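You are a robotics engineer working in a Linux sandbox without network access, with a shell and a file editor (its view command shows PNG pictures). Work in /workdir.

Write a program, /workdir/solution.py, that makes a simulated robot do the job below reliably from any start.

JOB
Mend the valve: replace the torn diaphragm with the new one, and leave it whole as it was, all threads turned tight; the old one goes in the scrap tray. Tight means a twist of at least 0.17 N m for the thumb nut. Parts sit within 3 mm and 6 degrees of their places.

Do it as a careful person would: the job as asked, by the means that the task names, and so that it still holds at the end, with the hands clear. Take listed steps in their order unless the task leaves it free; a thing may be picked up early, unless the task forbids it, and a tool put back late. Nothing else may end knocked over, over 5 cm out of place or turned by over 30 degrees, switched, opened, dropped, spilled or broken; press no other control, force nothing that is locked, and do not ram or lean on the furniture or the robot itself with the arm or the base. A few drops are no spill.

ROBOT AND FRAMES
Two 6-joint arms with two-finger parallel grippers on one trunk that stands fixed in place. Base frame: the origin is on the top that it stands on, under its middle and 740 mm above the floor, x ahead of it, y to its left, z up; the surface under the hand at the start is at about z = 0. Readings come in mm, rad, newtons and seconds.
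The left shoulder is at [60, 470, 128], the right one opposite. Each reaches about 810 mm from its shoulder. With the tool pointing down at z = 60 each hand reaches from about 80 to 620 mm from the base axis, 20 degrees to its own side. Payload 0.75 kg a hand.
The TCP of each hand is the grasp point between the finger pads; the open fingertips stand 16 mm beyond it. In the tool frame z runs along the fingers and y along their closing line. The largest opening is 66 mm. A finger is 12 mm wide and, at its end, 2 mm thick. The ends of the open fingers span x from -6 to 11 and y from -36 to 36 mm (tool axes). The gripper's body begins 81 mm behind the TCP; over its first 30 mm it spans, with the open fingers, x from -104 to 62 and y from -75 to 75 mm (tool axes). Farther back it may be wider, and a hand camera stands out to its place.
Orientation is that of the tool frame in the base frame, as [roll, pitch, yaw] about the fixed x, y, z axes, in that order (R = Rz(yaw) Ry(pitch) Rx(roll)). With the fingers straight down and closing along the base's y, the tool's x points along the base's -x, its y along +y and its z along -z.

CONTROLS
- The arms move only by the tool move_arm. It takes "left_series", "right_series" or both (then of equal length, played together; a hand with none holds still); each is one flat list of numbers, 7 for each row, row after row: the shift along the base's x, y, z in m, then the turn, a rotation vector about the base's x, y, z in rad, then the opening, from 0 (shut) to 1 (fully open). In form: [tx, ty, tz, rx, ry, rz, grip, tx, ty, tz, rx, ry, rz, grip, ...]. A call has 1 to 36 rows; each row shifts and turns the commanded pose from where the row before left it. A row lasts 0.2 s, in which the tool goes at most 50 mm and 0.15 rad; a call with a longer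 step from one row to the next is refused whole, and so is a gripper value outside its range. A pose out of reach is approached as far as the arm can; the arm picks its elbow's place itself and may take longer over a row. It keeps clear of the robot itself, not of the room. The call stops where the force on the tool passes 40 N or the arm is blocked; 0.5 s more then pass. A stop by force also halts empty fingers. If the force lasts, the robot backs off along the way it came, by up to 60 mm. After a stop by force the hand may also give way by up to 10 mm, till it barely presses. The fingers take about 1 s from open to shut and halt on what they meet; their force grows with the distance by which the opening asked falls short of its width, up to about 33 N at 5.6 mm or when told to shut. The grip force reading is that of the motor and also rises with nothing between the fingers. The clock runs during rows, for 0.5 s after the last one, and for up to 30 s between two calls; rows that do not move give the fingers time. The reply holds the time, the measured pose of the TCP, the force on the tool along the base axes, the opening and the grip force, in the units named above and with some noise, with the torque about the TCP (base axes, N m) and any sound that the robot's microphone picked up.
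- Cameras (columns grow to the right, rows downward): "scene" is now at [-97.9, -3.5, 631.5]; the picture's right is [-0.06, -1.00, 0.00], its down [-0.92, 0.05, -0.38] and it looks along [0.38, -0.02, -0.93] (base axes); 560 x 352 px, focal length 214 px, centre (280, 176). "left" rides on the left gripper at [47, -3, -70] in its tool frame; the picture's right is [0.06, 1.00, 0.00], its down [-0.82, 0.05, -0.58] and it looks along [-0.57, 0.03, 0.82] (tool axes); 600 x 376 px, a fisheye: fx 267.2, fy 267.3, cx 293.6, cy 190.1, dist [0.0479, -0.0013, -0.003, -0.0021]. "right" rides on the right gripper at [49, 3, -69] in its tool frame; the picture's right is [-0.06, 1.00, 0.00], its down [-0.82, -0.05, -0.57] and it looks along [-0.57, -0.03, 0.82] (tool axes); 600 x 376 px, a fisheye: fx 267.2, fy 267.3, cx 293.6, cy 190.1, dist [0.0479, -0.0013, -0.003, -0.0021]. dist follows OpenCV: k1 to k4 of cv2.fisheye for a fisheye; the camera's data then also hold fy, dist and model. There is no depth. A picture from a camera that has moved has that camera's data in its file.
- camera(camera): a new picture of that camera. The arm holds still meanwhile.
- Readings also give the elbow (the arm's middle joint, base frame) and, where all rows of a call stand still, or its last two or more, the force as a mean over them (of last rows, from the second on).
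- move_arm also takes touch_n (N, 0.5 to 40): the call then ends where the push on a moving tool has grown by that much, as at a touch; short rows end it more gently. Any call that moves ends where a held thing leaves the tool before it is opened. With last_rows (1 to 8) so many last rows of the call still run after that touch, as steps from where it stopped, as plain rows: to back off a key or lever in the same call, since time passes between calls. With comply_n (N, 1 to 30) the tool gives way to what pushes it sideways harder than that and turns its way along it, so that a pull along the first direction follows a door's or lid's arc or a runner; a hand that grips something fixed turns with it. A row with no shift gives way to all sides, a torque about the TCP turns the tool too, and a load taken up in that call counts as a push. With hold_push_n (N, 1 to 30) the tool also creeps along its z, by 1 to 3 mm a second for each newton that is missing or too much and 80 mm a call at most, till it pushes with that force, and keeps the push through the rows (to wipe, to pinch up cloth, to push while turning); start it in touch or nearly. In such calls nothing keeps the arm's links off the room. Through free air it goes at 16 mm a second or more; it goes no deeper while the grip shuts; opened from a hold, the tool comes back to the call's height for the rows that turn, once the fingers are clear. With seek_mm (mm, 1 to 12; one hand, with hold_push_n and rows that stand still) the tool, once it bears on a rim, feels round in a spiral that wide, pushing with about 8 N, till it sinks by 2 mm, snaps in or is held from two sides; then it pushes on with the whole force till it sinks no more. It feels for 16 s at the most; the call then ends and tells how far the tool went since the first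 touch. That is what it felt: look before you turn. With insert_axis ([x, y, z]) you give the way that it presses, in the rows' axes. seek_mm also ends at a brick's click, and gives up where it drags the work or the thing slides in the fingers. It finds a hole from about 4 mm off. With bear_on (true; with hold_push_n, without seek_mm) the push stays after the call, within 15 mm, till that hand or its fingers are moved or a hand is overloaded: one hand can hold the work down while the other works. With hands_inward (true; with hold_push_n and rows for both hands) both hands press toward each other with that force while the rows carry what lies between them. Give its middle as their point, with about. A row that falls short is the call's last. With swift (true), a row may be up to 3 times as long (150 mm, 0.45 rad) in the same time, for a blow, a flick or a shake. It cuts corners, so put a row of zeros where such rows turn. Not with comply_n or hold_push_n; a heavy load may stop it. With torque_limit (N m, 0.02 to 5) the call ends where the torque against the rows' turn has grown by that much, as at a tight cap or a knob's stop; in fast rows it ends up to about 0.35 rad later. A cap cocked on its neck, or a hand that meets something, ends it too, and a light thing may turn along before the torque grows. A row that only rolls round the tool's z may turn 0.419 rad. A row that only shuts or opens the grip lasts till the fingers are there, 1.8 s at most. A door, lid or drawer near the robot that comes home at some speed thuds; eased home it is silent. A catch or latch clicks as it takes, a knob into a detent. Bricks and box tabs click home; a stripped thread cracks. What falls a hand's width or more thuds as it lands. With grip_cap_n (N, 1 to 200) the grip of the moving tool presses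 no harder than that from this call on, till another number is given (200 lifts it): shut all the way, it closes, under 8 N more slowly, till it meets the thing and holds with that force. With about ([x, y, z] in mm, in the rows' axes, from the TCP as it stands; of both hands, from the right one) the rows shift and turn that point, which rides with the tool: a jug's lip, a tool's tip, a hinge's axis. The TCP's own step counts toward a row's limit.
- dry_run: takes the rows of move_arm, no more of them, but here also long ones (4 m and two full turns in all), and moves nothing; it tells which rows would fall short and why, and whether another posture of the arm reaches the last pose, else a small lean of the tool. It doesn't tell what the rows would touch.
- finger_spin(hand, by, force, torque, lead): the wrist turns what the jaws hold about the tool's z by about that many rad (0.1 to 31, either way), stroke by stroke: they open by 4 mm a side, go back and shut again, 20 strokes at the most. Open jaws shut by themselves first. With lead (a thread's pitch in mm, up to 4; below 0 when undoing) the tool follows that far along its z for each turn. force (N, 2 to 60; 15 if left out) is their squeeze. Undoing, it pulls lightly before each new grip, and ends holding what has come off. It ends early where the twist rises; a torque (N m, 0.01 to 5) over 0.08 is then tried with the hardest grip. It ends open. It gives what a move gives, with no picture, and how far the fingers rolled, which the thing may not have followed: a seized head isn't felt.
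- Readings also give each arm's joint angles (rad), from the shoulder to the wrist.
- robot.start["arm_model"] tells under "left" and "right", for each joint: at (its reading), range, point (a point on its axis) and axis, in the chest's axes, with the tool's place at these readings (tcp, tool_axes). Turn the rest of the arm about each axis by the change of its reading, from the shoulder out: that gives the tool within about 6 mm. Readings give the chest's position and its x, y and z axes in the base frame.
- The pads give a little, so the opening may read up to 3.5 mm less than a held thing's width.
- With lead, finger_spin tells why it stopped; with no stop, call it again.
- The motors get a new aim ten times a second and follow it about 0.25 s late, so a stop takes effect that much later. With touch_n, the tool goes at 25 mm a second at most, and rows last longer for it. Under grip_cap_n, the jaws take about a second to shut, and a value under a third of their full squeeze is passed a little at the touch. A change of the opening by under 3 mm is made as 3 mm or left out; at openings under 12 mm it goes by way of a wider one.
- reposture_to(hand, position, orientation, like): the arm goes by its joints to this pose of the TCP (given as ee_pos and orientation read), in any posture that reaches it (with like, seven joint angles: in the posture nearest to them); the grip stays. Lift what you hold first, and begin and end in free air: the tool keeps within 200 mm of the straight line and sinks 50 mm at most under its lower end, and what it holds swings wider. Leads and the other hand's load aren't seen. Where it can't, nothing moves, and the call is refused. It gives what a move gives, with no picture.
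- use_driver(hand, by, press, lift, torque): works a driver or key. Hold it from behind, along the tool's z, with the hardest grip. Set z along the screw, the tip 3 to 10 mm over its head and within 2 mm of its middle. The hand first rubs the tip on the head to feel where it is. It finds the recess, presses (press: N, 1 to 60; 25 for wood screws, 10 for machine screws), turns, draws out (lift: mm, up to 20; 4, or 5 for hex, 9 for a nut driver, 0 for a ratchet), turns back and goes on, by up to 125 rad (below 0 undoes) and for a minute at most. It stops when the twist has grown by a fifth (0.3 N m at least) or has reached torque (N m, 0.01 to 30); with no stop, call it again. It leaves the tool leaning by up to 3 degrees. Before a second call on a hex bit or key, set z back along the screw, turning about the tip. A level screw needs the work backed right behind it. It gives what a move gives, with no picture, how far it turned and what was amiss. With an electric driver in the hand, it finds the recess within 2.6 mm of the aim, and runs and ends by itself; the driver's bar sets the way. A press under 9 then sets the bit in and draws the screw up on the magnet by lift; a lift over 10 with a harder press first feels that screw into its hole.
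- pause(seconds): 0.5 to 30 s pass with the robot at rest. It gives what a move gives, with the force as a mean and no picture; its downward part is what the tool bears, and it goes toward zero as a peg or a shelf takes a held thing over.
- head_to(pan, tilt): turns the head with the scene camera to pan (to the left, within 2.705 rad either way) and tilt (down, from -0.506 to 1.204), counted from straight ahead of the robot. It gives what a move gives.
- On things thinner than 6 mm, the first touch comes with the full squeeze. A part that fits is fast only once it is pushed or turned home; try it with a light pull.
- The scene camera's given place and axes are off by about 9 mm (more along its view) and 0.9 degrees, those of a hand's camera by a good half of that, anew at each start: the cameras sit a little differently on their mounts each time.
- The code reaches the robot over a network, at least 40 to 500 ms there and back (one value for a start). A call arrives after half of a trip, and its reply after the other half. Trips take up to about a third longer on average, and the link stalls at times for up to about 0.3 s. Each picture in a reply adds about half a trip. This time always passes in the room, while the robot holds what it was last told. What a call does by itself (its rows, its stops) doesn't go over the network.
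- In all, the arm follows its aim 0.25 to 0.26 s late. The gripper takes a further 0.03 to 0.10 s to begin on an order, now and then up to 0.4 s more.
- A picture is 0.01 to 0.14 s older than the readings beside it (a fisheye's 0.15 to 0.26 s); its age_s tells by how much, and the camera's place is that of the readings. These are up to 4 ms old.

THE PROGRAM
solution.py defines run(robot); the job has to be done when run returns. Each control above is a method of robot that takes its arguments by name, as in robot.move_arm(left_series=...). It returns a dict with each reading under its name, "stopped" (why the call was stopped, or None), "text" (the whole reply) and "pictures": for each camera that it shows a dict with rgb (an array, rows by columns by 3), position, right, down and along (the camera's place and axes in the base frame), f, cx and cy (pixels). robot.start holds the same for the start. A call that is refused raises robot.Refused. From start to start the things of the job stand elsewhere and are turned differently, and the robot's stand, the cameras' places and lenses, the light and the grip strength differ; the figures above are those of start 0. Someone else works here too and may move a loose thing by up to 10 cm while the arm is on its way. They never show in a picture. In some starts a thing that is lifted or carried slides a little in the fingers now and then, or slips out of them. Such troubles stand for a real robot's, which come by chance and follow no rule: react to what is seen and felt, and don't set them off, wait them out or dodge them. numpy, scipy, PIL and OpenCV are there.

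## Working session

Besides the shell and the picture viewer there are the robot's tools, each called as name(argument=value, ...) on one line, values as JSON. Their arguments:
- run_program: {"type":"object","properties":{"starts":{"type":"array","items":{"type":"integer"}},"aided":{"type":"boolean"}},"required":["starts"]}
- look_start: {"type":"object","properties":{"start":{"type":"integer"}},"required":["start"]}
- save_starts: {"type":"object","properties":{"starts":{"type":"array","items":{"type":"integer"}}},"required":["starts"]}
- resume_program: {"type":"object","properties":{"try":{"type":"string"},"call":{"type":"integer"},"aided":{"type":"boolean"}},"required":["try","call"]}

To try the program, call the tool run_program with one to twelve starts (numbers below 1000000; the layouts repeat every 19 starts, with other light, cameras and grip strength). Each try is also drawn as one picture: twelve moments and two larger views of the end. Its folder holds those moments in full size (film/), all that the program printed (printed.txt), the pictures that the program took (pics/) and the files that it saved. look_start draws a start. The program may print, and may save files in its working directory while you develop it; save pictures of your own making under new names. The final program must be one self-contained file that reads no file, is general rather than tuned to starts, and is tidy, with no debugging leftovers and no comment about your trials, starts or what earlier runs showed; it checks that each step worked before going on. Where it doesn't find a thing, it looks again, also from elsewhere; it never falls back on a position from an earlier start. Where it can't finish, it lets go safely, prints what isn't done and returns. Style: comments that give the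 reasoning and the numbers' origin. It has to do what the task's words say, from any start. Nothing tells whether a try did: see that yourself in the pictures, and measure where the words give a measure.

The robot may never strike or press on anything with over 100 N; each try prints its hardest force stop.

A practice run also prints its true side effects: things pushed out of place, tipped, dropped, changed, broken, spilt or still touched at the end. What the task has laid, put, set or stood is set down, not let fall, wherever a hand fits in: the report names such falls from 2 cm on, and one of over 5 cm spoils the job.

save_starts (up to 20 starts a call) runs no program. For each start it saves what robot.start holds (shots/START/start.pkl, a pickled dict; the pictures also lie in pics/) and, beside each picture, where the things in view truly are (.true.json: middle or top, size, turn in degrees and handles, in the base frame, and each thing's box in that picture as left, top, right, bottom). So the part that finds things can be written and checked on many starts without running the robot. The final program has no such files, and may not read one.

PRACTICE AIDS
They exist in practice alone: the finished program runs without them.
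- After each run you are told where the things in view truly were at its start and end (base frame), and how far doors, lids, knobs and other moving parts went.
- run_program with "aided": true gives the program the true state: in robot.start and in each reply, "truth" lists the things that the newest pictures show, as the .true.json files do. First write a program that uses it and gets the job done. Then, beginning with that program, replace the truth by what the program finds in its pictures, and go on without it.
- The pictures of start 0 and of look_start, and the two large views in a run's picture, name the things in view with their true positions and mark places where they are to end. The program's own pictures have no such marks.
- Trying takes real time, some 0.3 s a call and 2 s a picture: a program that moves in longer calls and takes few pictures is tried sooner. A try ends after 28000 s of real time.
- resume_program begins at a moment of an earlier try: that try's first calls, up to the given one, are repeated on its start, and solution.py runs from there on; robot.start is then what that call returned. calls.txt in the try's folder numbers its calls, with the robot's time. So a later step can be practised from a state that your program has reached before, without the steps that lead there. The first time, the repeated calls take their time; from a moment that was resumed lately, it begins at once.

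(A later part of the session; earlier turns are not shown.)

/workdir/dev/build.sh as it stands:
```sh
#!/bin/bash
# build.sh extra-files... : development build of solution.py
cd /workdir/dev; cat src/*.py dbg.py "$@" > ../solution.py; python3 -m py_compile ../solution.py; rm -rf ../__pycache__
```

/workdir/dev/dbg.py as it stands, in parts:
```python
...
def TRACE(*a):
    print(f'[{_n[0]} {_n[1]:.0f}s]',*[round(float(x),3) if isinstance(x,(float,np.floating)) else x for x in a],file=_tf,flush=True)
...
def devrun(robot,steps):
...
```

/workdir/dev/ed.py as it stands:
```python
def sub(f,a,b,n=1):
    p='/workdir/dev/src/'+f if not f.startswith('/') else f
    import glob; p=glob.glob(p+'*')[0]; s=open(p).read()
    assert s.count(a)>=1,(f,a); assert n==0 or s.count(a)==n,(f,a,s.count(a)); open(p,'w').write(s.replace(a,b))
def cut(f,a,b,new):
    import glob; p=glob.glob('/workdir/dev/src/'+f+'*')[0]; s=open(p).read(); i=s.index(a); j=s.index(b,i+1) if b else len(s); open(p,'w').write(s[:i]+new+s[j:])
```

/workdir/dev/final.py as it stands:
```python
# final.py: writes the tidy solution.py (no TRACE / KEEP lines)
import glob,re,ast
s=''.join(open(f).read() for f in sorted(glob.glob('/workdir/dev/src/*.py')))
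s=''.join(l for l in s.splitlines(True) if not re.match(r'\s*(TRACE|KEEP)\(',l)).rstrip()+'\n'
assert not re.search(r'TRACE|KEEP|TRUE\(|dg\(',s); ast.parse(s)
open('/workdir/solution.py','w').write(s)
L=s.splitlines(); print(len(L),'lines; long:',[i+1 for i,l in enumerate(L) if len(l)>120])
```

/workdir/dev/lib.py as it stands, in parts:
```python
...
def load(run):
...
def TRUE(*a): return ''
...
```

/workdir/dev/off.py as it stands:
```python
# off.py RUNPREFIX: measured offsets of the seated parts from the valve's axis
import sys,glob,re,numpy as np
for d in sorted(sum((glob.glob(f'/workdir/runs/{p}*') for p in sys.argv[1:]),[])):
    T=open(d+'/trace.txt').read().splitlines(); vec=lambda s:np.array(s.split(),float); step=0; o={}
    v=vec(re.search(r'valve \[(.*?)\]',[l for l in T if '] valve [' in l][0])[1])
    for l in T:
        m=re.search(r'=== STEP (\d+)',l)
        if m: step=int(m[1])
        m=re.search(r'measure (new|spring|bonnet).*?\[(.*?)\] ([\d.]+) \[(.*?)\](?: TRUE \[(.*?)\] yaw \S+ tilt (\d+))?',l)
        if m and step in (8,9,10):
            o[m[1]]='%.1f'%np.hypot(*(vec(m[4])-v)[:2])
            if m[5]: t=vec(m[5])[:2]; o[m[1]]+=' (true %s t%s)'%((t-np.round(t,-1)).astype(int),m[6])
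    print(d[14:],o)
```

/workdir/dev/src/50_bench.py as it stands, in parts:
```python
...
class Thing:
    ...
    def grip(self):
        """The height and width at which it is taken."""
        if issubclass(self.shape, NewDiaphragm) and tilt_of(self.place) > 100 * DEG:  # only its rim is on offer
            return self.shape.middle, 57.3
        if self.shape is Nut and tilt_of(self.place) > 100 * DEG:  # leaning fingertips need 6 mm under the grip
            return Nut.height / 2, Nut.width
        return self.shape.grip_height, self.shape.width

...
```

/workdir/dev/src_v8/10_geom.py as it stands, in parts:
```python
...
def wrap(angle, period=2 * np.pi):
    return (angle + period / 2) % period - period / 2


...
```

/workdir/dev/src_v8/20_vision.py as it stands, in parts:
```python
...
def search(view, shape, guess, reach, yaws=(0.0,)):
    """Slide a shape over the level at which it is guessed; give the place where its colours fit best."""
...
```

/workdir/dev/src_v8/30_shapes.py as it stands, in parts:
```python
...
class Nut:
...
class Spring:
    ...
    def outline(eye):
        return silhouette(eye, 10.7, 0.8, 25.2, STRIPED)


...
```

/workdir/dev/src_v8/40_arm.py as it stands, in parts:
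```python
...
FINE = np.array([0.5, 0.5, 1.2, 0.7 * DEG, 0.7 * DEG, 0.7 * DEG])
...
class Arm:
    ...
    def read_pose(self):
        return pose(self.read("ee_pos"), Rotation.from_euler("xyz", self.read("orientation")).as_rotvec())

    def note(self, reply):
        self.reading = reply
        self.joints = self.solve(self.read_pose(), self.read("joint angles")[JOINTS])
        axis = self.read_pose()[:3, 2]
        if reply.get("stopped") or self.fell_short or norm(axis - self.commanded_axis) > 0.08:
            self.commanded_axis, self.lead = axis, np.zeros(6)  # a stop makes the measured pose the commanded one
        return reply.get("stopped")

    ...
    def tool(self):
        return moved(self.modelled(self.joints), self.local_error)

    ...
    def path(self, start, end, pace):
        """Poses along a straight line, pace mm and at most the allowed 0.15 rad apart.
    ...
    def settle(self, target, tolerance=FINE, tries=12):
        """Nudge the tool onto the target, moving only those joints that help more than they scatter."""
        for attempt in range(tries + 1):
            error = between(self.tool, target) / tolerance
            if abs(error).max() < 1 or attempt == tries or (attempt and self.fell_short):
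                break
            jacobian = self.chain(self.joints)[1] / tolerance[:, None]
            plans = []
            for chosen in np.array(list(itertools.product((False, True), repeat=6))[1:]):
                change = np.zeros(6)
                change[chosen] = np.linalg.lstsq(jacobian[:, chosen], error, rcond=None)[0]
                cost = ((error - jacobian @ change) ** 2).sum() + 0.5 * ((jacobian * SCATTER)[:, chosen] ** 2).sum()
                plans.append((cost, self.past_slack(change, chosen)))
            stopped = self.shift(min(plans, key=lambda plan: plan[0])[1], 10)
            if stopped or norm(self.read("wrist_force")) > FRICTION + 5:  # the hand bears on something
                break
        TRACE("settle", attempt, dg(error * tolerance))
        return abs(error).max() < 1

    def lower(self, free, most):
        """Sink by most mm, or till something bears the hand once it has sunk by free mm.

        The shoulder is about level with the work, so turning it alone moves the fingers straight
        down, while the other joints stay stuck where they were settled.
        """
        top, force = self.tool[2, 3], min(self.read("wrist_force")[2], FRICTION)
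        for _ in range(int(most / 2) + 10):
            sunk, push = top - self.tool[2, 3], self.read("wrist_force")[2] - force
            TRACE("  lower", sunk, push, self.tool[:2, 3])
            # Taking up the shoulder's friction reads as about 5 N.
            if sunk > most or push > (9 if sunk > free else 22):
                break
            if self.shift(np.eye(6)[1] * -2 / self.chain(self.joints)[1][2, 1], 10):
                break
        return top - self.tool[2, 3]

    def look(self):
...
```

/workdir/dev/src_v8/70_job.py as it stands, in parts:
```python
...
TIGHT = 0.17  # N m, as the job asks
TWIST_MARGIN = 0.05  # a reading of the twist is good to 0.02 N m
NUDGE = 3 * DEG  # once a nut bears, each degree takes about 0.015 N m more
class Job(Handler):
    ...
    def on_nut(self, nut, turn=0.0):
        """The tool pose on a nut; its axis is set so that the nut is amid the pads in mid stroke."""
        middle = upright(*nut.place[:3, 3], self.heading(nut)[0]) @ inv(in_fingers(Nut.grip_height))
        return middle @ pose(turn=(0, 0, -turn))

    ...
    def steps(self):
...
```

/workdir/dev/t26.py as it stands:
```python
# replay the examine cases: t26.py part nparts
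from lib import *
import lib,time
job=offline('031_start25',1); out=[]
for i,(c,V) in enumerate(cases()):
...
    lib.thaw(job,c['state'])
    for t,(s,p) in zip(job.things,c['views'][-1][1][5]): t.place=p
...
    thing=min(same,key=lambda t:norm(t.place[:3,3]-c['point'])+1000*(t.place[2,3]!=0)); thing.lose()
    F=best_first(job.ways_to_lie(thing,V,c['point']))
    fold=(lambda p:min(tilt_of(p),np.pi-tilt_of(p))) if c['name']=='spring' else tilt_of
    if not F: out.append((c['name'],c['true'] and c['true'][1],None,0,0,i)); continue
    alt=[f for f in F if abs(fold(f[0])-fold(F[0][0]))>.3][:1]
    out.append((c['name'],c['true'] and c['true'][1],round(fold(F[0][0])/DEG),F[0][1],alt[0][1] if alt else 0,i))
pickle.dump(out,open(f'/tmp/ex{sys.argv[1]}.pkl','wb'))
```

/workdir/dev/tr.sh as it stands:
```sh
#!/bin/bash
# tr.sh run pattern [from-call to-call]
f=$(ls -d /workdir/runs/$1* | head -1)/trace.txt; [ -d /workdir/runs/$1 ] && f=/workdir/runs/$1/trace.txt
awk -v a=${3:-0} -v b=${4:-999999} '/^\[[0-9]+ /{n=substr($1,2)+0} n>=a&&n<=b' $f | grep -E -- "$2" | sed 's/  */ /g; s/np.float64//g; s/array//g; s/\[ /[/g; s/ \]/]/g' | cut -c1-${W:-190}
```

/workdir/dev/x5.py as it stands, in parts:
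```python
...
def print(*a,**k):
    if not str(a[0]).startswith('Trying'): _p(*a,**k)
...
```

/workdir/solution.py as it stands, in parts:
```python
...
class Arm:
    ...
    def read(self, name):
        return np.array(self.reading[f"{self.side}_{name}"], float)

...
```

```bash
cd /workdir/dev; grep -l "cases()" *.py; cat $(grep -l "in cases()" t*.py | tail -1)
```

```text
lib.py
t17.py
t18.py
t19.py
t20.py
t25.py
t26.py
from lib import *
R={0:[],180:[]}
for c,V in cases():
    if c['name']!='thumb nut' or not c['true'] or c['true'][1] not in R or c['true'][0][2]>10: continue
    t=c['true'][1]; p=c['true'][0]-c['state']['job']['offset']
    for v in V:
        g=upright(*p[:2]); g=upturned(Nut,g) if t else g
        p1,s=fit([v],Nut,search(v,Nut,g,14),(4,4,3,.01,.01,.1))
        if s<.7 or norm(v.pose[:3,3]-p)>170: continue
        M=inv(v.pose)@p1; eye=inv(M)[:3,3]; row=[]
        for col in (YELLOW,LIGHT):
            def o(r,z): return ring(eye,(0,0,z),r,col,fades=-1,count=24)
            z0=0 if t else 15; f,px,n=find_edges(v,o(2.9,z0),M,2)
            r=least_squares(lambda x:((v.project(apply(M,o(*x)[f,:3]))-px)*n).sum(1),[3,z0]); row+=[*r.x,r.fun.std(),f.mean()]
        R[t].append(row)
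for t in R: print(t,len(R[t]),np.median(R[t],0),np.std(R[t],0))
```

```bash
cd /workdir/dev; cat t27.sh t25.py
```

```text
(OMP_NUM_THREADS=1 python3 t26.py 0 $1 & OMP_NUM_THREADS=1 python3 t26.py 1 $1; wait); python3 - <<'E'
import pickle,collections
O=sorted(sum((pickle.load(open(f'/tmp/ex{k}.pkl','rb')) for k in (0,1)),[]),key=lambda o:o[-1]); G=collections.defaultdict(list)
for o in O: G[o[:2]].append(o)
for k,v in sorted(G.items(),key=str):
    if k[1] is None: print(k,[(o[2],round(float(o[3]),2)) for o in v if o[3]>.4]); continue
    print(k,len(v),'least share %.2f least margin %.2f mean margin %.2f'%(min(o[3] for o in v),min(o[3]-o[4] for o in v),sum(o[3]-o[4] for o in v)/len(v)),'wrong',[(o[2],round(float(o[3]),2),o[5]) for o in v if o[2] is None or abs(o[2]-k[1])>12])
E
from lib import *
R={0:[],180:[]}
for c,V in cases():
    if c['name']!='thumb nut' or not c['true'] or c['true'][1] not in R or c['true'][0][2]>10: continue
    t=c['true'][1]; p=c['true'][0]-c['state']['job']['offset']
    for v in V:
        g=upright(*p[:2]); g=upturned(Nut,g) if t else g
        p1,s=fit([v],Nut,search(v,Nut,g,14),(4,4,3,.01,.01,.1))
        if s<.7 or norm(v.pose[:3,3]-p)>170: continue
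        M=inv(v.pose)@p1; eye=inv(M)[:3,3]; row=[]
        for col in (YELLOW,LIGHT):
            def o(r,z): return ring(eye,(0,0,z),r,col,fades=-1,count=24)
            z0=0 if t else 15; f,px,n=find_edges(v,o(2.9,z0),M,2)
            r=least_squares(lambda x:((v.project(apply(M,o(*x)[f,:3]))-px)*n).sum(1),[3,z0]); row+=[*r.x,r.fun.std(),f.mean()]
        R[t].append(row)
for t in R: print(t,len(R[t]),np.median(R[t],0),np.std(R[t],0))
```

```bash
cd /workdir/dev; cat t24.py; echo ------; cat t26.py
```

```text
# collect all examine cases (views, things, truth) into cases.pkl
from lib import *
import re,os
C=[]
for d in sorted(glob.glob('/workdir/runs/035*')+glob.glob('/workdir/runs/039*')+glob.glob('/workdir/runs/031*')):
    run=d.split('/')[-1]; T=open(d+'/trace.txt').read().splitlines(); L=load(run); cams={e[0]:e for e in L if e[1]=='camera'}; VW={e[0]:e for e in L if e[1]=='view'}
    states=[e for e in L if e[1]=='state']
    for i,l in enumerate(T):
        m=re.match(r'\[(\d+) \d+s\] examine (.*?) \[(.*?)\]',l)
        if not m or int(m[1]) not in VW: continue
        n=int(m[1]); k=re.search(r'TRUE \[(.*?)\].*tilt (\d+) mine \[(.*?)\]',T[i+1]) if '   is' in T[i+1] else None
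        ns=[c for c in sorted(VW) if c<=n][-3:]
        S=[e for e in states if e[0]<=n][-1][3]
        def pic(c):
            p=dict(cams[c][3]['pictures'][cams[c][2]['camera']]); p['rgb']=cv2.imencode('.jpg',p['rgb'][...,::-1],[cv2.IMWRITE_JPEG_QUALITY,96,cv2.IMWRITE_JPEG_SAMPLING_FACTOR,cv2.IMWRITE_JPEG_SAMPLING_FACTOR_444])[1]; return p
        C.append(dict(run=run,call=n,name=m[2],point=np.array(m[3].split(),float),true=(np.array(k[1].split(),float),int(k[2])) if k else None,views=[(pic(c),VW[c]) for c in ns],state=S))
pickle.dump(C,open('cases.pkl','wb')); print(len(C),os.path.getsize('cases.pkl')/1e6)
import collections; print(collections.Counter((c['name'],c['true'] and c['true'][1]) for c in C))
------
# replay the examine cases: t26.py part nparts
from lib import *
import lib,time
job=offline('031_start25',1); out=[]
for i,(c,V) in enumerate(cases()):
    if i%2!=int(sys.argv[1]) or (c['true'] and c['true'][1] in (90,47)) or (len(sys.argv)>2 and sys.argv[2] not in c['name']): continue
    lib.thaw(job,c['state'])
    for t,(s,p) in zip(job.things,c['views'][-1][1][5]): t.place=p
    same=[t for t in job.things if getattr(t.shape,'name','')==c['name']]
    thing=min(same,key=lambda t:norm(t.place[:3,3]-c['point'])+1000*(t.place[2,3]!=0)); thing.lose()
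    F=best_first(job.ways_to_lie(thing,V,c['point']))
    fold=(lambda p:min(tilt_of(p),np.pi-tilt_of(p))) if c['name']=='spring' else tilt_of
    if not F: out.append((c['name'],c['true'] and c['true'][1],None,0,0,i)); continue
    alt=[f for f in F if abs(fold(f[0])-fold(F[0][0]))>.3][:1]
    out.append((c['name'],c['true'] and c['true'][1],round(fold(F[0][0])/DEG),F[0][1],alt[0][1] if alt else 0,i))
pickle.dump(out,open(f'/tmp/ex{sys.argv[1]}.pkl','wb'))
```

```bash
cd /workdir/dev; sed -i "s/ or (c\['true'\] and c\['true'\]\[1\] in (90,47))//" t26.py; time bash t27.sh spring; sed -i 's/return silhouette(eye, 10.7, 0.8, 25.2, STRIPED)/return silhouette(eye, 10.4, 1.1, 24.9, STRIPED)/' src/30_shapes.py; bash t27.sh spring
```

```text
('spring', 0) 10 least share 0.64 least margin 0.07 mean margin 0.24 wrong []
('spring', 90) 4 least share 0.67 least margin 0.09 mean margin 0.25 wrong []
('spring', 0) 10 least share 0.65 least margin 0.09 mean margin 0.20 wrong []
('spring', 90) 4 least share 0.70 least margin 0.11 mean margin 0.26 wrong []
real	1m12.537s
user	2m6.237s
sys	0m0.468s
```

```bash
cd /workdir/dev; python3 final.py; cat > lint.py <<'E'
import ast,collections
s=open('/workdir/solution.py').read(); T=ast.parse(s)
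loads=collections.Counter(n.id for n in ast.walk(T) if isinstance(n,ast.Name) and isinstance(n.ctx,ast.Load))
attrs=collections.Counter(n.attr for n in ast.walk(T) if isinstance(n,ast.Attribute) and isinstance(n.ctx,ast.Load))
bare=collections.Counter()
for n in ast.walk(T):
    if isinstance(n,ast.Expr) and isinstance(n.value,ast.Call):
        f=n.value.func; bare[f.attr if isinstance(f,ast.Attribute) else getattr(f,'id','')]+=1
for n in ast.walk(T):
    if isinstance(n,(ast.FunctionDef,ast.ClassDef)) and not loads[n.name]+attrs[n.name] and not n.name.startswith('__'): print('unused def',n.name)
    if isinstance(n,ast.FunctionDef):
        L={m.id for m in ast.walk(n) if isinstance(m,ast.Name) and isinstance(m.ctx,ast.Load)}
        S={m.id for m in ast.walk(n) if isinstance(m,ast.Name) and isinstance(m.ctx,ast.Store)}|{a.arg for a in n.args.args}
        u=S-L-{'_','self','cls'}
        if u: print('unused local',n.name,u)
        if any(isinstance(m,ast.Return) and m.value for m in ast.walk(n)) and bare[n.name]==loads[n.name]+attrs[n.name]: print('unused return',n.name)
    if isinstance(n,ast.Attribute) and isinstance(n.ctx,ast.Store) and not attrs[n.attr]: print('unused attr',n.attr)
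for b in T.body+[x for c in T.body if isinstance(c,ast.ClassDef) for x in c.body]:
    if isinstance(b,ast.Assign):
        for m in ast.walk(b):
            if isinstance(m,ast.Name) and isinstance(m.ctx,ast.Store) and not loads[m.id]+attrs[m.id]: print('unused const',m.id)
E
python3 lint.py; grep -h WRUNG ../runs/047*/trace.txt | awk '{print $4,$5,$6,$7}' | tr -d '[]' | sort -n | sed -n '1,4p;$p'; python3 off.py 047 2>&1 | tail -14
```

```text
1974 lines; long: []
unused def run
unused local outline {'eye'}
unused return settle
unused return lower
unused return mate
unused return persist
0.22 0.28 4 0.027
0.22 0.28 8 0.027
0.22 0.29 3 0.032
0.22 0.29 9 0.028
0.33 0.34 5 0.027
047_start524 {'new': '0.8', 'spring': '1.7', 'bonnet': '0.8'}
047_start525 {'new': '0.7', 'spring': '1.6', 'bonnet': '0.8'}
047_start526 {'new': '0.8', 'spring': '2.1', 'bonnet': '0.3'}
047_start527 {'new': '0.3', 'spring': '1.6', 'bonnet': '0.3'}
047_start528 {'new': '0.5', 'spring': '2.4', 'bonnet': '1.0'}
047_start529 {'new': '0.7', 'spring': '2.5', 'bonnet': '0.8'}
047_start530 {'new': '0.8', 'spring': '0.6', 'bonnet': '0.7'}
047_start531 {'new': '0.5', 'spring': '2.4', 'bonnet': '1.0'}
047_start532 {'new': '0.7', 'spring': '2.7', 'bonnet': '0.6'}
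047_start533 {'new': '0.9', 'spring': '1.3', 'bonnet': '1.0'}
047_start534 {'new': '0.6', 'spring': '0.9', 'bonnet': '1.0'}
047_start535 {'new': '0.8', 'spring': '1.6', 'bonnet': '0.8'}
```

```bash
cd /workdir/dev; cat > /tmp/e.py <<'E'
import sys; sys.path.insert(0,'/workdir/dev')
from ed import *
sub('40','''        return abs(error).max() < 1
''','')
sub('40','''        return top - self.tool[2, 3]
''','')
E
python3 /tmp/e.py; python3 - <<'E'
from lib import *
L=load('031_start25'); last={}
for e in L:
    r=e[-1]
    if isinstance(r,dict) and r.get('truth'):
        for t in r['truth']:
            if 'nut' in t['name'] and 'centre' in t and abs(t['centre'][2]-87)<6:
                k=tuple(np.round(np.array(t['centre'][:2])/20)); v=(t['centre'][2],t['yaw'])
                if k not in last: print(t)
                if last.setdefault(k,[(0,None)])[-1][1]!=v: last[k].append((e[0],v))
for k in list(last)[:2]: print(k,[(n,*map(int,v)) for n,v in last[k][1:]])
E
```

```text
{'name': 'thumb nut', 'centre': [268.0, 192.0, 85.0], 'size': [25.0, 25.0, 15.0], 'yaw': -90.0, 'tilt': 0, 'foot_top_z': [78.0, 93.0]}
{'name': 'thumb nut', 'centre': [352.0, 192.0, 85.0], 'size': [25.0, 25.0, 15.0], 'yaw': -90.0, 'tilt': 0, 'foot_top_z': [78.0, 93.0]}
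{'name': 'thumb nut', 'centre': [268.0, 108.0, 85.0], 'size': [25.0, 25.0, 15.0], 'yaw': -90.0, 'tilt': 0, 'foot_top_z': [78.0, 93.0]}
{'name': 'thumb nut', 'centre': [352.0, 108.0, 85.0], 'size': [25.0, 25.0, 15.0], 'yaw': -90.0, 'tilt': 0, 'foot_top_z': [78.0, 93.0]}
{'name': 'thumb nut', 'centre': [410.0, 249.0, 92.0], 'size': [25.0, 25.0, 15.0], 'yaw': -113.0, 'tilt': 3, 'foot_top_z': [83.0, 100.0]}
(np.float64(13.0), np.float64(10.0)) [(0, 85, -90), (53, 86, -90), (169, 85, -90), (173, 86, -90), (371, 85, -90), (583, 86, -3), (585, 86, 86), (588, 86, 174), (590, 86, -99), (593, 87, -23), (595, 87, 65), (597, 87, 156), (599, 87, -114), (603, 88, -24), (605, 88, 65), (606, 88, 64), (607, 88, 155), (609, 88, -114), (610, 88, -117), (611, 89, -24), (613, 89, 66), (615, 89, 155), (616, 89, 156), (617, 89, -114), (618, 89, -117), (622, 90, -25), (624, 90, 65), (625, 90, 66), (627, 90, 63), (628, 90, 156), (632, 90, -114), (636, 90, -115), (637, 91, -25), (638, 91, -24), (641, 91, -25), (642, 91, 66), (647, 91, 156), (651, 91, 155), (654, 91, -114), (655, 91, -113), (664, 92, -24), (1339, 92, -68), (1341, 91, -68), (1342, 92, -68), (1356, 91, -156), (1357, 91, -153), (1358, 91, 113), (1360, 91, 24), (1362, 91, -66), (1365, 90, -156), (1367, 90, 114), (1368, 90, 115), (1369, 90, 24), (1371, 90, -66), (1375, 89, -156), (1377, 89, 114), (1379, 89, 24), (1381, 89, -66), (1383, 88, -156), (1385, 88, 114), (1387, 88, 23), (1389, 88, -66), (1393, 87, -156), (1395, 87, 114), (1397, 87, 24), (1399, 87, -66), (1400, 87, -65), (1401, 86, -155), (1403, 86, 114), (1406, 86, 24), (1409, 86, -66), (1417, 86, -74), (1497, 86, -76), (1498, 86, -78), (1499, 86, -80)]
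(np.float64(18.0), np.float64(10.0)) [(0, 85, -90), (50, 86, -90), (53, 86, -3), (54, 86, -28), (57, 86, 63), (61, 86, 155), (63, 86, -116), (64, 86, -115), (65, 87, -27), (67, 87, 64), (69, 87, 155), (71, 87, -117), (75, 88, -27), (77, 88, 63), (78, 88, 64), (79, 88, 155), (81, 88, -116), (83, 89, -26), (85, 89, 64), (90, 89, 155), (92, 89, -114), (96, 90, -24), (98, 90, 66), (100, 90, 156), (101, 90, 157), (104, 90, -115), (105, 90, -114), (106, 90, -113), (108, 91, -24), (109, 91, -23), (116, 91, 65), (117, 91, 67), (120, 91, 155), (121, 91, 156), (122, 91, 157), (132, 91, -115), (133, 91, -114), (135, 91, -154), (136, 91, -155), (139, 92, -69), (900, 92, -112), (902, 91, -112), (904, 92, -112), (912, 92, -111), (916, 91, 160), (921, 91, 70), (922, 91, 69), (927, 91, -19), (928, 91, -16), (931, 91, -109), (933, 90, 159), (934, 90, 162), (935, 90, 71), (939, 90, -18), (940, 90, -4), (944, 90, -86), (945, 90, -84), (950, 89, -160), (952, 89, 114), (955, 89, 26), (956, 89, 41), (957, 89, -35), (958, 89, -24), (959, 89, -110), (960, 89, -100), (961, 88, 178), (962, 88, -159), (963, 88, 115), (964, 88, 144), (965, 88, 69), (966, 88, 84), (969, 88, 8), (970, 88, 21), (971, 88, -65), (972, 88, -31), (973, 88, -110), (974, 88, -81), (975, 87, -155), (976, 87, -126), (977, 87, 161), (978, 87, -161), (979, 87, 116), (980, 87, 155), (983, 87, 69), (984, 87, 72), (985, 87, -19), (989, 87, -111), (990, 87, -110), (991, 86, 160), (995, 86, 69), (996, 86, 75), (998, 86, -18), (1002, 86, -108), (1007, 86, -114), (1434, 86, -116), (1435, 86, -118), (1436, 86, -120), (1437, 86, -122)]
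```

```bash
cd /workdir/dev; ls -d ../runs/02[0-3]* ../runs/03* | xargs -n1 basename | tr '\n' ' '; cat > t44.py <<'E'
from lib import *
import re
for d in sorted(sum((glob.glob(f'/workdir/runs/{p}*') for p in sys.argv[1:]),[])):
    T=open(d+'/trace.txt').read().splitlines(); step=0; start={}; rows={}
    for l in T:
        m=re.search(r'STEP (\d+)',l)
        if m: step=int(m[1])
        m=re.search(r'gauge .*TRUE \[(.*?)\] yaw (\S+)',l)
        if m and 11<=step<=14 and float(m[1].split()[2])>=91: start[step-11]=float(m[2])
        if m and 15<=step<=18: rows.setdefault(step-15,[]).append((None,float(m[2])))
        m=re.search(r'nudge (\S+) .*yaw (-?\d+)',l)
        if m and 15<=step<=18: rows.setdefault(step-15,[]).append((float(m[1]),float(m[2])))
    for k in rows:
        if k in start: print(d[14:],k,' '.join(f"{wrap(start[k]-y,360):.0f}"+(f":{t:.2f}" if t is not None else '') for t,y in rows[k][-12:]))
E
python3 t44.py 031 035 | cut -c1-170
```

```text
020_start0 021_start0 022_start0 022_start1 022_start2 022_start3 022_start4 022_start5 023_start0 023_start1 023_start2 023_start4 023_start5 023_start6 023_start7 023_start8 030_start10 030_start12 030_start41 030_start47 031_start25 031_start33 031_start41 031_start60 034_start108 034_start109 034_start117 034_start118 034_start128 034_start132 034_start137 034_start147 035_start100 035_start102 035_start106 035_start109 035_start115 035_start117 036_start109 037_start106 038_start14 039_start102 039_start109 039_start12 039_start41 031_start25 0 2 2 4:0.12 6:0.19 8:0.26 10:0.26 10
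031_start25 1 2 2 2:0.02 2:-0.04 2:0.06 2:0.14 4:0.17 7:0.23 9:0.28 11:0.32 11
031_start25 2 30 30 31:0.23 34:0.26 36:0.29 36
031_start25 3 6 6 6:0.02 6:0.18 8:0.21 10:0.27 12:0.32 12
031_start41 0 65 65 67:0.17 70:0.21 72:0.22 75:0.28 77:0.37 78
031_start41 1 1 1 3:0.22 5:0.24 8:0.27 11:0.32 11
031_start41 2 9:0.22 10:0.24 10:0.21 10:0.13 10:-0.02 10:0.03 10:0.05 10:0.17 10:0.20 11:0.30 13:0.30 13
031_start41 3 3 3 4:0.16 7:0.26 9:0.32 9
031_start60 0 2 2 4:0.16 6:0.19 9:0.23 11:0.32 13:0.34 13
031_start60 1 -2 -2 -1:0.19 2:0.15 5:0.21 7:0.26 10:0.30 13:0.35 13
031_start60 2 37 37 39:0.15 41:0.27 44:0.29 44
031_start60 3 0 0 2:0.13 5:0.22 8:0.24 10:0.29 12:0.29 12
035_start100 0 0 0 1:0.13 4:0.17 7:0.20 9:0.27 12:0.30 12
035_start100 1 -4 -4 -2:0.12 1:0.18 3:0.22 6:0.25 8:0.31 11:0.35 11
035_start100 2 -1 -1 1:0.10 3:0.16 6:0.26 9:0.29 9
035_start100 3 3 3 4:0.17 7:0.23 10:0.27 12:0.29 12
035_start102 0 1 1 3:0.15 5:0.20 8:0.21 10:0.24 13:0.30 15:0.34 15
035_start102 1 -1 -1 1:0.18 3:0.21 6:0.23 9:0.27 11:0.32 11
035_start102 2 3 3 4:0.14 7:0.17 9:0.26 12:0.32 12
035_start102 3 62 62 63:0.14 65:0.24 67:0.30 70:0.39 70
035_start106 0 4 4 4:0.11 4:0.05 4:0.05 4:-0.06 4:0.01 5:0.22 8:0.21 10:0.26 13:0.30 13
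035_start106 1 -2 -2 0:0.16 3:0.24 5:0.27 8:0.27 8
035_start106 2 3 3 4:0.15 7:0.20 10:0.25 11:0.30 12
035_start106 3 3 3 3:0.10 3:0.03 3:-0.03 3:0.06 5:0.17 7:0.18 10:0.23 12:0.32 14:0.31 14
035_start115 0 3 3:0.11 4:0.11 4:-0.00 4:0.03 4:0.14 5:0.18 7:0.18 9:0.21 11:0.29 13:0.30 13
035_start115 1 -17:0.07 -14:0.03 -12:-0.01 -9:0.05 -6:0.04 -3:0.07 -3 -1:0.16 2:0.19 4:0.27 7:0.27 7
035_start115 2 1 1 3:0.12 6:0.16 8:0.24 11:0.29 13:0.31 13
035_start115 3 4 4 4:0.06 4:0.18 6:0.28 9:0.26 9
035_start117 0 0 0 2:0.11 5:0.16 7:0.25 10:0.29 12:0.35 12
035_start117 1 -3 -3 0:0.14 2:0.20 5:0.22 8:0.28 11:0.34 11
035_start117 2 3 3 3:0.03 3:0.17 6:0.21 8:0.25 11:0.33 13:0.29 13
035_start117 3 3 3 5:0.19 7:0.23 10:0.28 13:0.34 13
```

```bash
cd /workdir/dev; cat x3.py | head -50; cut -c1-260 ../runs/021_start0/trace.txt | sed 's/  */ /g' | grep -v -E "settle|aim|travel|lower" | tail -60
```

```text
def exp2(job):
    arm=job.arm; nut=job.nuts[1]; seat=raised(nut.seat,THREAD); job.take(arm,nut)
    turn=np.mean(job.strokes(nut))-yaw_of(seat@inv(arm.hold))
    for k in range(10):
        tool=job.carrying(arm,seat,22,(turn,)); place=tool@arm.hold
        job.travel(arm,raised(tool,22)@pose((-15,0,0))); job.look(arm)
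        aside=(1+k*.2)*np.array([np.cos(2.4*k),np.sin(2.4*k),0]); ready=pose(aside)@raised(place,9.5)
        arm.go(raised(ready,2)@inv(arm.hold),10); arm.settle(ready@inv(arm.hold),1.5*FINE)
        TRACE('BEFORE',dg(between(place,nut.place)))
        arm.play([STILL]*2,hold_push_n=5,seek_mm=4)
        TRACE('AFTER',dg(between(place,nut.place)),arm.read('wrist_force'),TRUE(nut))
        arm.go(raised(arm.tool,20),5)
def run(robot): devrun(robot,lambda job:job.steps()[:9]+[lambda: exp2(job)])cut: ../runs/021_start0/trace.txt: No such file or directory
```

```bash
cd /workdir/dev; ls -la ../runs/021_start0 | head; head -c 1500 ../runs/021_start0/printed.txt; grep -n finger_spin ../runs/021_start0/calls.txt | head; grep -l finger_spin *.py; cat resume.py; cat ../runs/021_start0/solution.py 2>/dev/null | tail -30 | cut -c1-200
```

```text
total 1324
drwxr-xr-x   2 agent agent    4096 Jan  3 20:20 .
drwxr-xr-x 156 agent agent    4096 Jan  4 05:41 ..
-rw-r--r--   1 agent agent   18380 Jan  1  1970 calls.txt
-rw-r--r--   1 agent agent 1317473 Jan  1  1970 film.png
-rw-r--r--   1 agent agent     983 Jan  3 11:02 printed.txt
-rw-r--r--   1 agent agent     880 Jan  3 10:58 solution.py
{'name': 'thumb nut', 'centre': [302.0, 142.0, 86.0], 'size': [25.0, 25.0, 15.0], 'yaw': 130.0, 'tilt': 0, 'foot_top_z': [78.0, 93.0]}
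0.17 118.0 [303.8, 143.0, 101.1] -0.19 35.5 {'stopped': 'the twist at the wrist rose to the torque asked for', 't': 1213.4, 'fingers rolled': 0.105, 'strokes': 2}
  back -0.38
0.17 118.0 [302.8, 142.9, 100.5] -0.21 37.2 {'stopped': 'the twist at the wrist rose to the torque asked for', 't': 1227.7, 'fingers rolled': 0.192, 'strokes': 2}
  back -0.41
0.2 117.0 [303.2, 143.7, 99.3] -0.27 37.8 {'stopped': 'the twist at the wrist rose to the torque asked for', 't': 1242.5, 'fingers rolled': 0.244, 'strokes': 2}
  back -0.53
0.25 117.0 [303.9, 143.7, 100.6] 0.36 37.8 {'t': 1259.4, 'fingers rolled': 0.593, 'strokes': 1}
  back 0.73
0.3 115.0 [303.3, 143.7, 100.6] -0.6 37.9 {'t': 1267.7, 'fingers rolled': 0.593, 'strokes': 1}
  back -1.2
0.4 114.0 [304.9, 143.7, 101.7] 0.47 35.5 {'t': 1282.8, 'fingers rolled': 0.593, 'strokes': 1}
  back 0.93
873:873 1213.4 s finger_spin
876:876 1227.7 s finger_spin
879:879 1242.5 s finger_spin
882:882 1259.4 s finger_spin
885:885 1267.7 s finger_spin
888:888 1282.8 s finger_spin
# resume.py run step -> writes res.py, prints the call number
from lib import *
import base64,zlib
L=load(sys.argv[1]); e=[e for e in L if e[1]=='state' and e[2]==int(sys.argv[2])][0]
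open('/workdir/dev/res.py','w').write('RESUME=%r\n'%base64.b64encode(zlib.compress(pickle.dumps((e[2],e[0],e[3])))).decode()); print('call',e[0])
import numpy as np
def nut(r):
    T=[t for t in r.get('truth',[]) if 'nut' in t['name']]
    if not T: return None
    t=min(T,key=lambda t:np.linalg.norm(np.array(t['centre'])-(302,142,86))); return t
def run(robot):
    r=robot.camera(camera='left'); print(nut(r))
    for tq in (0.17,0.17,0.2,0.25,0.3,0.4):
        y0=robot.pause(seconds=0.5)['left_joint angles'][6]
        r=robot.finger_spin(hand='left',by=0.6,torque=tq,lead=1)
        t=nut(r)
        print(tq,t and t['yaw'],r['left_ee_pos'],round(r['left_joint angles'][6]-y0,2),r['left_width'],{a:b for a,b in r.items() if not a.startswith(('left','right','chest','head','stops so')) and a n
        d=r['left_joint angles'][6]-y0
        n=int(abs(d)/0.14)+1
        r=robot.move_arm(left_series=[0,0,0,0,0,d/n,31/66]*n); print('  back',round(r['left_joint angles'][6]-y0,2))
```

```bash
cd /workdir/dev; python3 - <<'E'
import glob,re,numpy as np
R=[]
for f in glob.glob('/workdir/runs/04*/trace.txt'):
    for m in re.finditer(r'WRUNG \[(.*?)\] (\d+) (\S+)',open(f).read()): R.append([*map(float,m[1].split()),int(m[2]),float(m[3])])
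R=np.array(R); print(len(R)); print(np.percentile(R,[0,2,10,50,90,98,100],axis=0).round(3))
E
cat > /tmp/e.py <<'E'
import sys; sys.path.insert(0,'/workdir/dev')
from ed import *
sub('70','TWIST_MARGIN = 0.05  # a reading of the twist is good to 0.02 N m','TWIST_MARGIN = 0.08  # a reading of the twist scatters by 0.02 N m, and friction may grow with the load')
E
python3 /tmp/e.py
cat > x10.py <<'E'

# torque-wrench check with finger_spin after tightening
_leave=Job.leave
def leave2(self,nut):
    if sys._getframe(1).f_code.co_name=='tighten':
        arm=self.arm; arm.grip(Nut.width+8); arm.settle(self.on_nut(nut,0.3),2*FINE); out=[TRUE(nut).split('yaw')[1].split()[0]]
        for tq in (0.17,0.2,0.25):
            r=self.robot.finger_spin(hand=arm.side,by=0.4,torque=tq,lead=1); arm.note(r); arm.commanded_axis=arm.read_pose()[:3,2]
            arm.grip(Nut.width+8); arm.settle(self.on_nut(nut,0.3),2*FINE)
            out+=[(tq,TRUE(nut).split('yaw')[1].split()[0],bool(r.get('stopped')))]
        TRACE('WRENCH',out)
    _leave(self,nut)
Job.leave=leave2
def run(robot): devrun(robot,lambda job:job.steps())
E
./build.sh x10.py
```

```text
212
[[2.200e-01 2.300e-01 1.000e+00 2.200e-02]
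 [2.200e-01 2.400e-01 2.000e+00 2.300e-02]
 [2.300e-01 2.500e-01 3.000e+00 2.400e-02]
 [2.500e-01 2.900e-01 4.000e+00 2.800e-02]
 [2.900e-01 3.300e-01 8.000e+00 3.300e-02]
 [3.160e-01 3.600e-01 1.278e+01 3.500e-02]
 [3.500e-01 4.000e-01 2.210e+02 3.600e-02]]
```

run_program(starts=[615,616], aided=true)

```text
start 615: the program ran to its end; ended at 2335 s after 1523 calls; force stops 0; side effects: none; picture: runs/048_start615/film.png
truly, at the start (base frame, mm): new diaphragm middle [246.0, 37.0, 12.0], turned 97.0 degrees; valve bonnet middle [160.0, 100.0, 106.0], turned -90.0 degrees; thumb nut middle [118.0, 142.0, 85.0], turned -90.0 degrees; thumb nut middle [202.0, 142.0, 85.0], turned -90.0 degrees; thumb nut middle [118.0, 58.0, 85.0], turned -90.0 degrees; thumb nut middle [202.0, 58.0, 85.0], turned -90.0 degrees; scrap tray top [130.0, -230.0, 4.0], turned -90.0 degrees; leaflet middle [409.0, 218.0, 133.0], turned -88.0 degrees; scrap tray middle [130.0, -230.0, 11.0], turned -90.0 degrees
truly, at the end (base frame, mm): valve bonnet middle [159.0, 100.0, 106.0], turned -90.0 degrees; thumb nut middle [118.0, 142.0, 86.0], turned -81.0 degrees; thumb nut middle [202.0, 142.0, 86.0], turned -82.0 degrees; thumb nut middle [118.0, 58.0, 86.0], turned -93.0 degrees; thumb nut middle [202.0, 58.0, 86.0], turned -114.0 degrees; torn diaphragm middle [129.0, -237.0, 16.0], turned 45.0 degrees; scrap tray top [130.0, -230.0, 4.0], turned -90.0 degrees; leaflet middle [409.0, 218.0, 133.0], turned -88.0 degrees; scrap tray middle [130.0, -230.0, 11.0], turned -90.0 degrees
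ALL DONE

start 616: the program ran to its end; ended at 2439 s after 1568 calls; force stops 0; side effects: none; picture: runs/048_start616/film.png
truly, at the start (base frame, mm): new diaphragm middle [147.0, -33.0, 12.0], turned -53.0 degrees; valve bonnet middle [210.0, 150.0, 106.0], turned -90.0 degrees; thumb nut middle [168.0, 192.0, 85.0], turned -90.0 degrees; thumb nut middle [252.0, 192.0, 85.0], turned -90.0 degrees; thumb nut middle [168.0, 108.0, 85.0], turned -90.0 degrees; thumb nut middle [252.0, 108.0, 85.0], turned -90.0 degrees; scrap tray top [180.0, -180.0, 4.0], turned -90.0 degrees; leaflet middle [478.0, 152.0, 133.0], turned -96.0 degrees; scrap tray middle [180.0, -180.0, 11.0], turned -90.0 degrees
truly, at the end (base frame, mm): valve bonnet middle [209.0, 150.0, 106.0], turned -90.0 degrees; thumb nut middle [168.0, 192.0, 86.0], turned -83.0 degrees; thumb nut middle [252.0, 192.0, 86.0], turned -83.0 degrees; thumb nut middle [168.0, 108.0, 86.0], turned 40.0 degrees; thumb nut middle [252.0, 108.0, 86.0], turned -107.0 degrees; torn diaphragm middle [179.0, -181.0, 16.0], turned -136.0 degrees; scrap tray top [181.0, -178.0, 4.0], turned -90.0 degrees; scrap tray middle [181.0, -178.0, 11.0], turned -90.0 degrees
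Trying again: the thumb nut is not where it was.
ALL DONE
```

```bash
cd /workdir/dev; grep -h -E "WRENCH|WRUNG" ../runs/048*/trace.txt; python3 t44.py 048 | cut -c1-170; grep -H -E "WRUNG .* [0-9]{2,3} " ../runs/04*/trace.txt
```

```text
[1375 2052s] WRUNG [0.3  0.33] 5 0.029
[1393 2097s] WRENCH ['-82.0', (0.17, '-82.0', False), (0.2, '-82.0', False), (0.25, '-82.0', False)]
[1423 2135s] WRUNG [0.26 0.29] 8 0.029
[1434 2183s] WRENCH ['-91.0', (0.17, '-92.0', True), (0.2, '-92.0', False), (0.25, '-93.0', False)]
[1454 2212s] WRUNG [0.29 0.32] 4 0.029
[1472 2249s] WRENCH ['-114.0', (0.17, '-114.0', False), (0.2, '-114.0', False), (0.25, '-114.0', False)]
[1494 2277s] WRUNG [0.26 0.35] 5 0.029
[1509 2312s] WRENCH ['-81.0', (0.17, '-81.0', False), (0.2, '-81.0', False), (0.25, '-81.0', False)]
[1420 2098s] WRUNG [0.31 0.33] 5 0.028
[1437 2135s] WRENCH ['-83.0', (0.17, '-83.0', False), (0.2, '-83.0', False), (0.25, '-83.0', False)]
[1462 2166s] WRUNG [0.27 0.34] 9 0.028
[1476 2216s] WRENCH ['41.0', (0.17, '41.0', True), (0.2, '41.0', True), (0.25, '40.0', False)]
[1498 2247s] WRUNG [0.31 0.33] 4 0.028
[1515 2352s] WRENCH ['-107.0', (0.17, '-107.0', True), (0.2, '-107.0', False), (0.25, '-107.0', True)]
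[1537 2380s] WRUNG [0.28 0.36] 5 0.028
[1554 2417s] WRENCH ['-83.0', (0.17, '-83.0', False), (0.2, '-83.0', False), (0.25, '-83.0', False)]
048_start615 0 -1 -1 1:0.13 4:0.21 6:0.22 9:0.26 12:0.33 14:0.36 14
048_start615 1 14 14 14:0.06 14:-0.01 14:-0.04 14:0.10 15:0.21 17:0.20 20:0.26 22:0.28 24:0.32 26
048_start615 2 3 3 5:0.11 8:0.16 10:0.18 13:0.32 15:0.34 16
048_start615 3 -1 -1 1:0.11 4:0.14 6:0.25 9:0.28 11:0.29 14:0.38 14
048_start616 0 4 4 4:0.08 6:0.14 8:0.21 10:0.22 13:0.34 16:0.36 16
048_start616 1 -2 -2:0.07 -2:-0.02 -2:-0.02 -2:0.12 0:0.14 3:0.17 5:0.27 8:0.26 10:0.30 12:0.36 13
048_start616 2 2 2 4:0.16 7:0.21 9:0.26 11:0.34 13:0.36 13
048_start616 3 6 6 6:-0.00 6:0.15 7:0.20 10:0.25 12:0.30 15:0.39 15
../runs/040_start505/trace.txt:[1399 2099s] WRUNG [0.24 0.28] 11 0.029
../runs/040_start510/trace.txt:[1492 2099s] WRUNG [0.25 0.25] 12 0.027
../runs/041_start520/trace.txt:[1353 2000s] WRUNG [0.25 0.26] 11 0.029
../runs/042_start512/trace.txt:[1377 2008s] WRUNG [0.32 0.33] 13 0.024
../runs/043_start503/trace.txt:[1477 2437s] WRUNG [0.28 0.3 ] 14 0.031
../runs/044_start602/trace.txt:[1472 2580s] WRUNG [0.24 0.3 ] 10 0.032
../runs/046_start609/trace.txt:[1931 3243s] WRUNG [0.24 0.24] 221 0.025
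../runs/046_start614/trace.txt:[1661 2562s] WRUNG [0.27 0.28] 11 0.027
../runs/047_start524/trace.txt:[1511 2093s] WRUNG [0.24 0.3 ] 11 0.032
../runs/047_start526/trace.txt:[1319 1800s] WRUNG [0.26 0.31] 10 0.032
../runs/047_start527/trace.txt:[1391 2050s] WRUNG [0.25 0.32] 47 0.036
../runs/047_start531/trace.txt:[1464 1956s] WRUNG [0.24 0.25] 17 0.025
```

```bash
cd /workdir/dev; ./tr.sh 046_start609 nudge 1670 1931 | awk '{printf "%.2f/%.0f ", $4,$5} END{print ""}'; ./tr.sh 047_start527 nudge 1330 1391 | awk '{printf "%.2f/%.0f/%.1f ", $4,$5,$6} END{print ""}';  ./tr.sh 047_start531 nudge 1440 1464 | awk '{printf "%.2f/%.0f/%.1f ", $4,$5,$6} END{print ""}'; ./tr.sh 046_start609 WRUNG;  ./tr.sh 047_start527 WRUNG
```

```text
0.07/2 0.02/2 0.07/2 0.06/2 0.06/2 0.02/2 0.02/2 0.04/2 0.01/2 0.06/2 0.06/2 0.01/2 0.05/2 0.02/2 0.01/2 0.03/2 0.02/2 -0.02/2 0.03/2 -0.00/2 0.05/2 0.00/2 0.04/2 0.04/2 -0.00/2 0.03/2 0.03/2 0.03/2 0.04/2 0.02/2 0.01/2 0.04/2 0.03/2 0.03/2 0.01/2 0.04/2 0.04/2 0.03/2 0.01/2 0.06/2 0.07/2 0.01/2 0.04/2 0.08/2 0.04/2 -0.00/2 0.03/2 0.04/2 0.06/2 0.04/2 0.06/2 0.06/2 0.05/2 0.00/2 0.02/2 0.04/2 0.03/2 0.05/2 0.06/2 0.04/2 0.03/2 0.02/2 0.02/2 0.01/2 0.04/2 0.00/2 0.03/2 0.03/2 0.04/2 0.03/2 0.02/3 0.03/3 0.01/3 0.02/3 0.05/3 0.03/3 0.03/3 0.03/3 0.05/3 0.03/3 0.01/3 0.04/3 0.05/3 0.03/3 0.05/3 0.06/3 0.05/3 0.05/3 0.04/3 0.04/3 0.05/3 0.02/3 0.05/3 0.04/3 0.04/3 0.04/3 0.01/3 0.03/3 0.03/3 0.06/2 0.04/2 0.03/2 0.02/3 0.07/3 0.03/3 0.01/3 0.07/3 0.04/3 0.05/3 0.04/3 0.04/3 0.04/3 0.06/3 0.09/3 0.09/3 0.07/3 0.09/3 0.04/3 0.05/3 0.04/3 0.03/3 0.02/3 0.00/3 0.03/3 0.00/3 0.05/3 0.04/3 0.03/3 0.02/1 0.02/1 0.05/1 0.04/1 0.05/1 0.07/1 0.03/1 -0.00/1 0.01/1 0.05/1 0.02/1 0.06/1 0.04/1 0.05/1 0.03/1 -0.00/1 0.02/2 0.03/2 0.05/1 0.04/2 0.01/2 0.02/2 0.03/2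 0.03/2 0.03/2 0.04/2 0.02/2 0.02/2 0.06/2 0.06/2 0.03/2 0.05/2 0.01/2 0.06/2 -0.01/2 0.02/2 0.07/2 0.06/2 0.08/2 0.06/2 0.00/2 0.04/2 0.06/2 0.03/2 0.07/2 0.01/2 0.04/2 0.02/2 0.05/2 0.04/2 0.01/2 0.05/2 0.02/2 0.04/2 0.04/2 0.03/2 0.03/2 0.04/2 0.02/2 0.02/2 0.02/2 0.05/2 0.02/3 0.06/3 0.02/3 0.03/3 0.07/3 0.04/3 0.05/3 0.05/3 0.05/3 0.09/3 0.14/3 0.18/3 0.23/3 0.27/3 0.27/3 
0.02/2/22.2 0.01/2/22.2 0.06/2/22.2 0.04/2/22.2 0.05/2/22.2 0.00/2/22.2 0.02/2/22.2 0.03/2/22.2 0.01/2/22.2 0.03/2/22.2 0.04/2/22.2 0.06/2/22.2 0.04/2/22.2 0.05/2/22.2 0.00/2/22.2 0.02/2/22.2 0.02/2/22.2 -0.02/2/22.2 0.01/2/22.2 0.06/2/22.1 -0.00/2/22.1 0.05/2/22.1 0.02/2/22.1 0.05/2/22.1 0.03/2/22.1 0.04/2/22.1 0.02/2/22.1 -0.01/2/22.1 0.03/2/22.1 0.05/3/22.3 0.07/3/22.3 0.05/3/22.3 0.01/3/22.3 0.00/3/22.3 0.02/3/22.3 0.05/3/22.3 0.04/3/22.3 0.07/3/22.3 0.04/3/22.3 0.03/3/22.3 0.05/3/22.3 0.12/3/22.3 0.16/3/22.3 0.17/3/22.3 0.20/3/22.3 0.21/3/22.3 0.28/3/22.3 0.35/3/22.3 
-0.00/1/23.6 -0.01/2/23.6 0.02/2/23.6 0.03/2/23.6 0.04/2/23.6 0.03/2/23.6 -0.01/2/23.6 0.05/2/23.6 0.09/2/23.6 0.08/2/23.4 0.05/3/23.2 0.03/3/23.0 0.03/3/22.4 0.11/3/22.4 0.17/3/22.2 0.20/3/22.2 0.26/3/22.2 0.28/3/22.2 
[1636 2823s] WRUNG [0.23 0.25] 8 0.025
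[1931 3243s] WRUNG [0.24 0.24] 221 0.025
[1958 3286s] WRUNG [0.27 0.34] 4 0.025
[1980 3320s] WRUNG [0.3 0.3] 4 0.025
[1314 1961s] WRUNG [0.25 0.28] 4 0.036
[1391 2050s] WRUNG [0.25 0.32] 47 0.036
[1412 2079s] WRUNG [0.29 0.33] 4 0.036
[1433 2105s] WRUNG [0.23 0.32] 4 0.036
```

```bash
cd /workdir/dev; python3 final.py; python3 lint.py; rm -rf src_v8; cp -r src src_v8; cp ../solution.py final_v8.py
```

```text
1972 lines; long: []
unused def run
unused local outline {'eye'}
unused return mate
unused return persist
```

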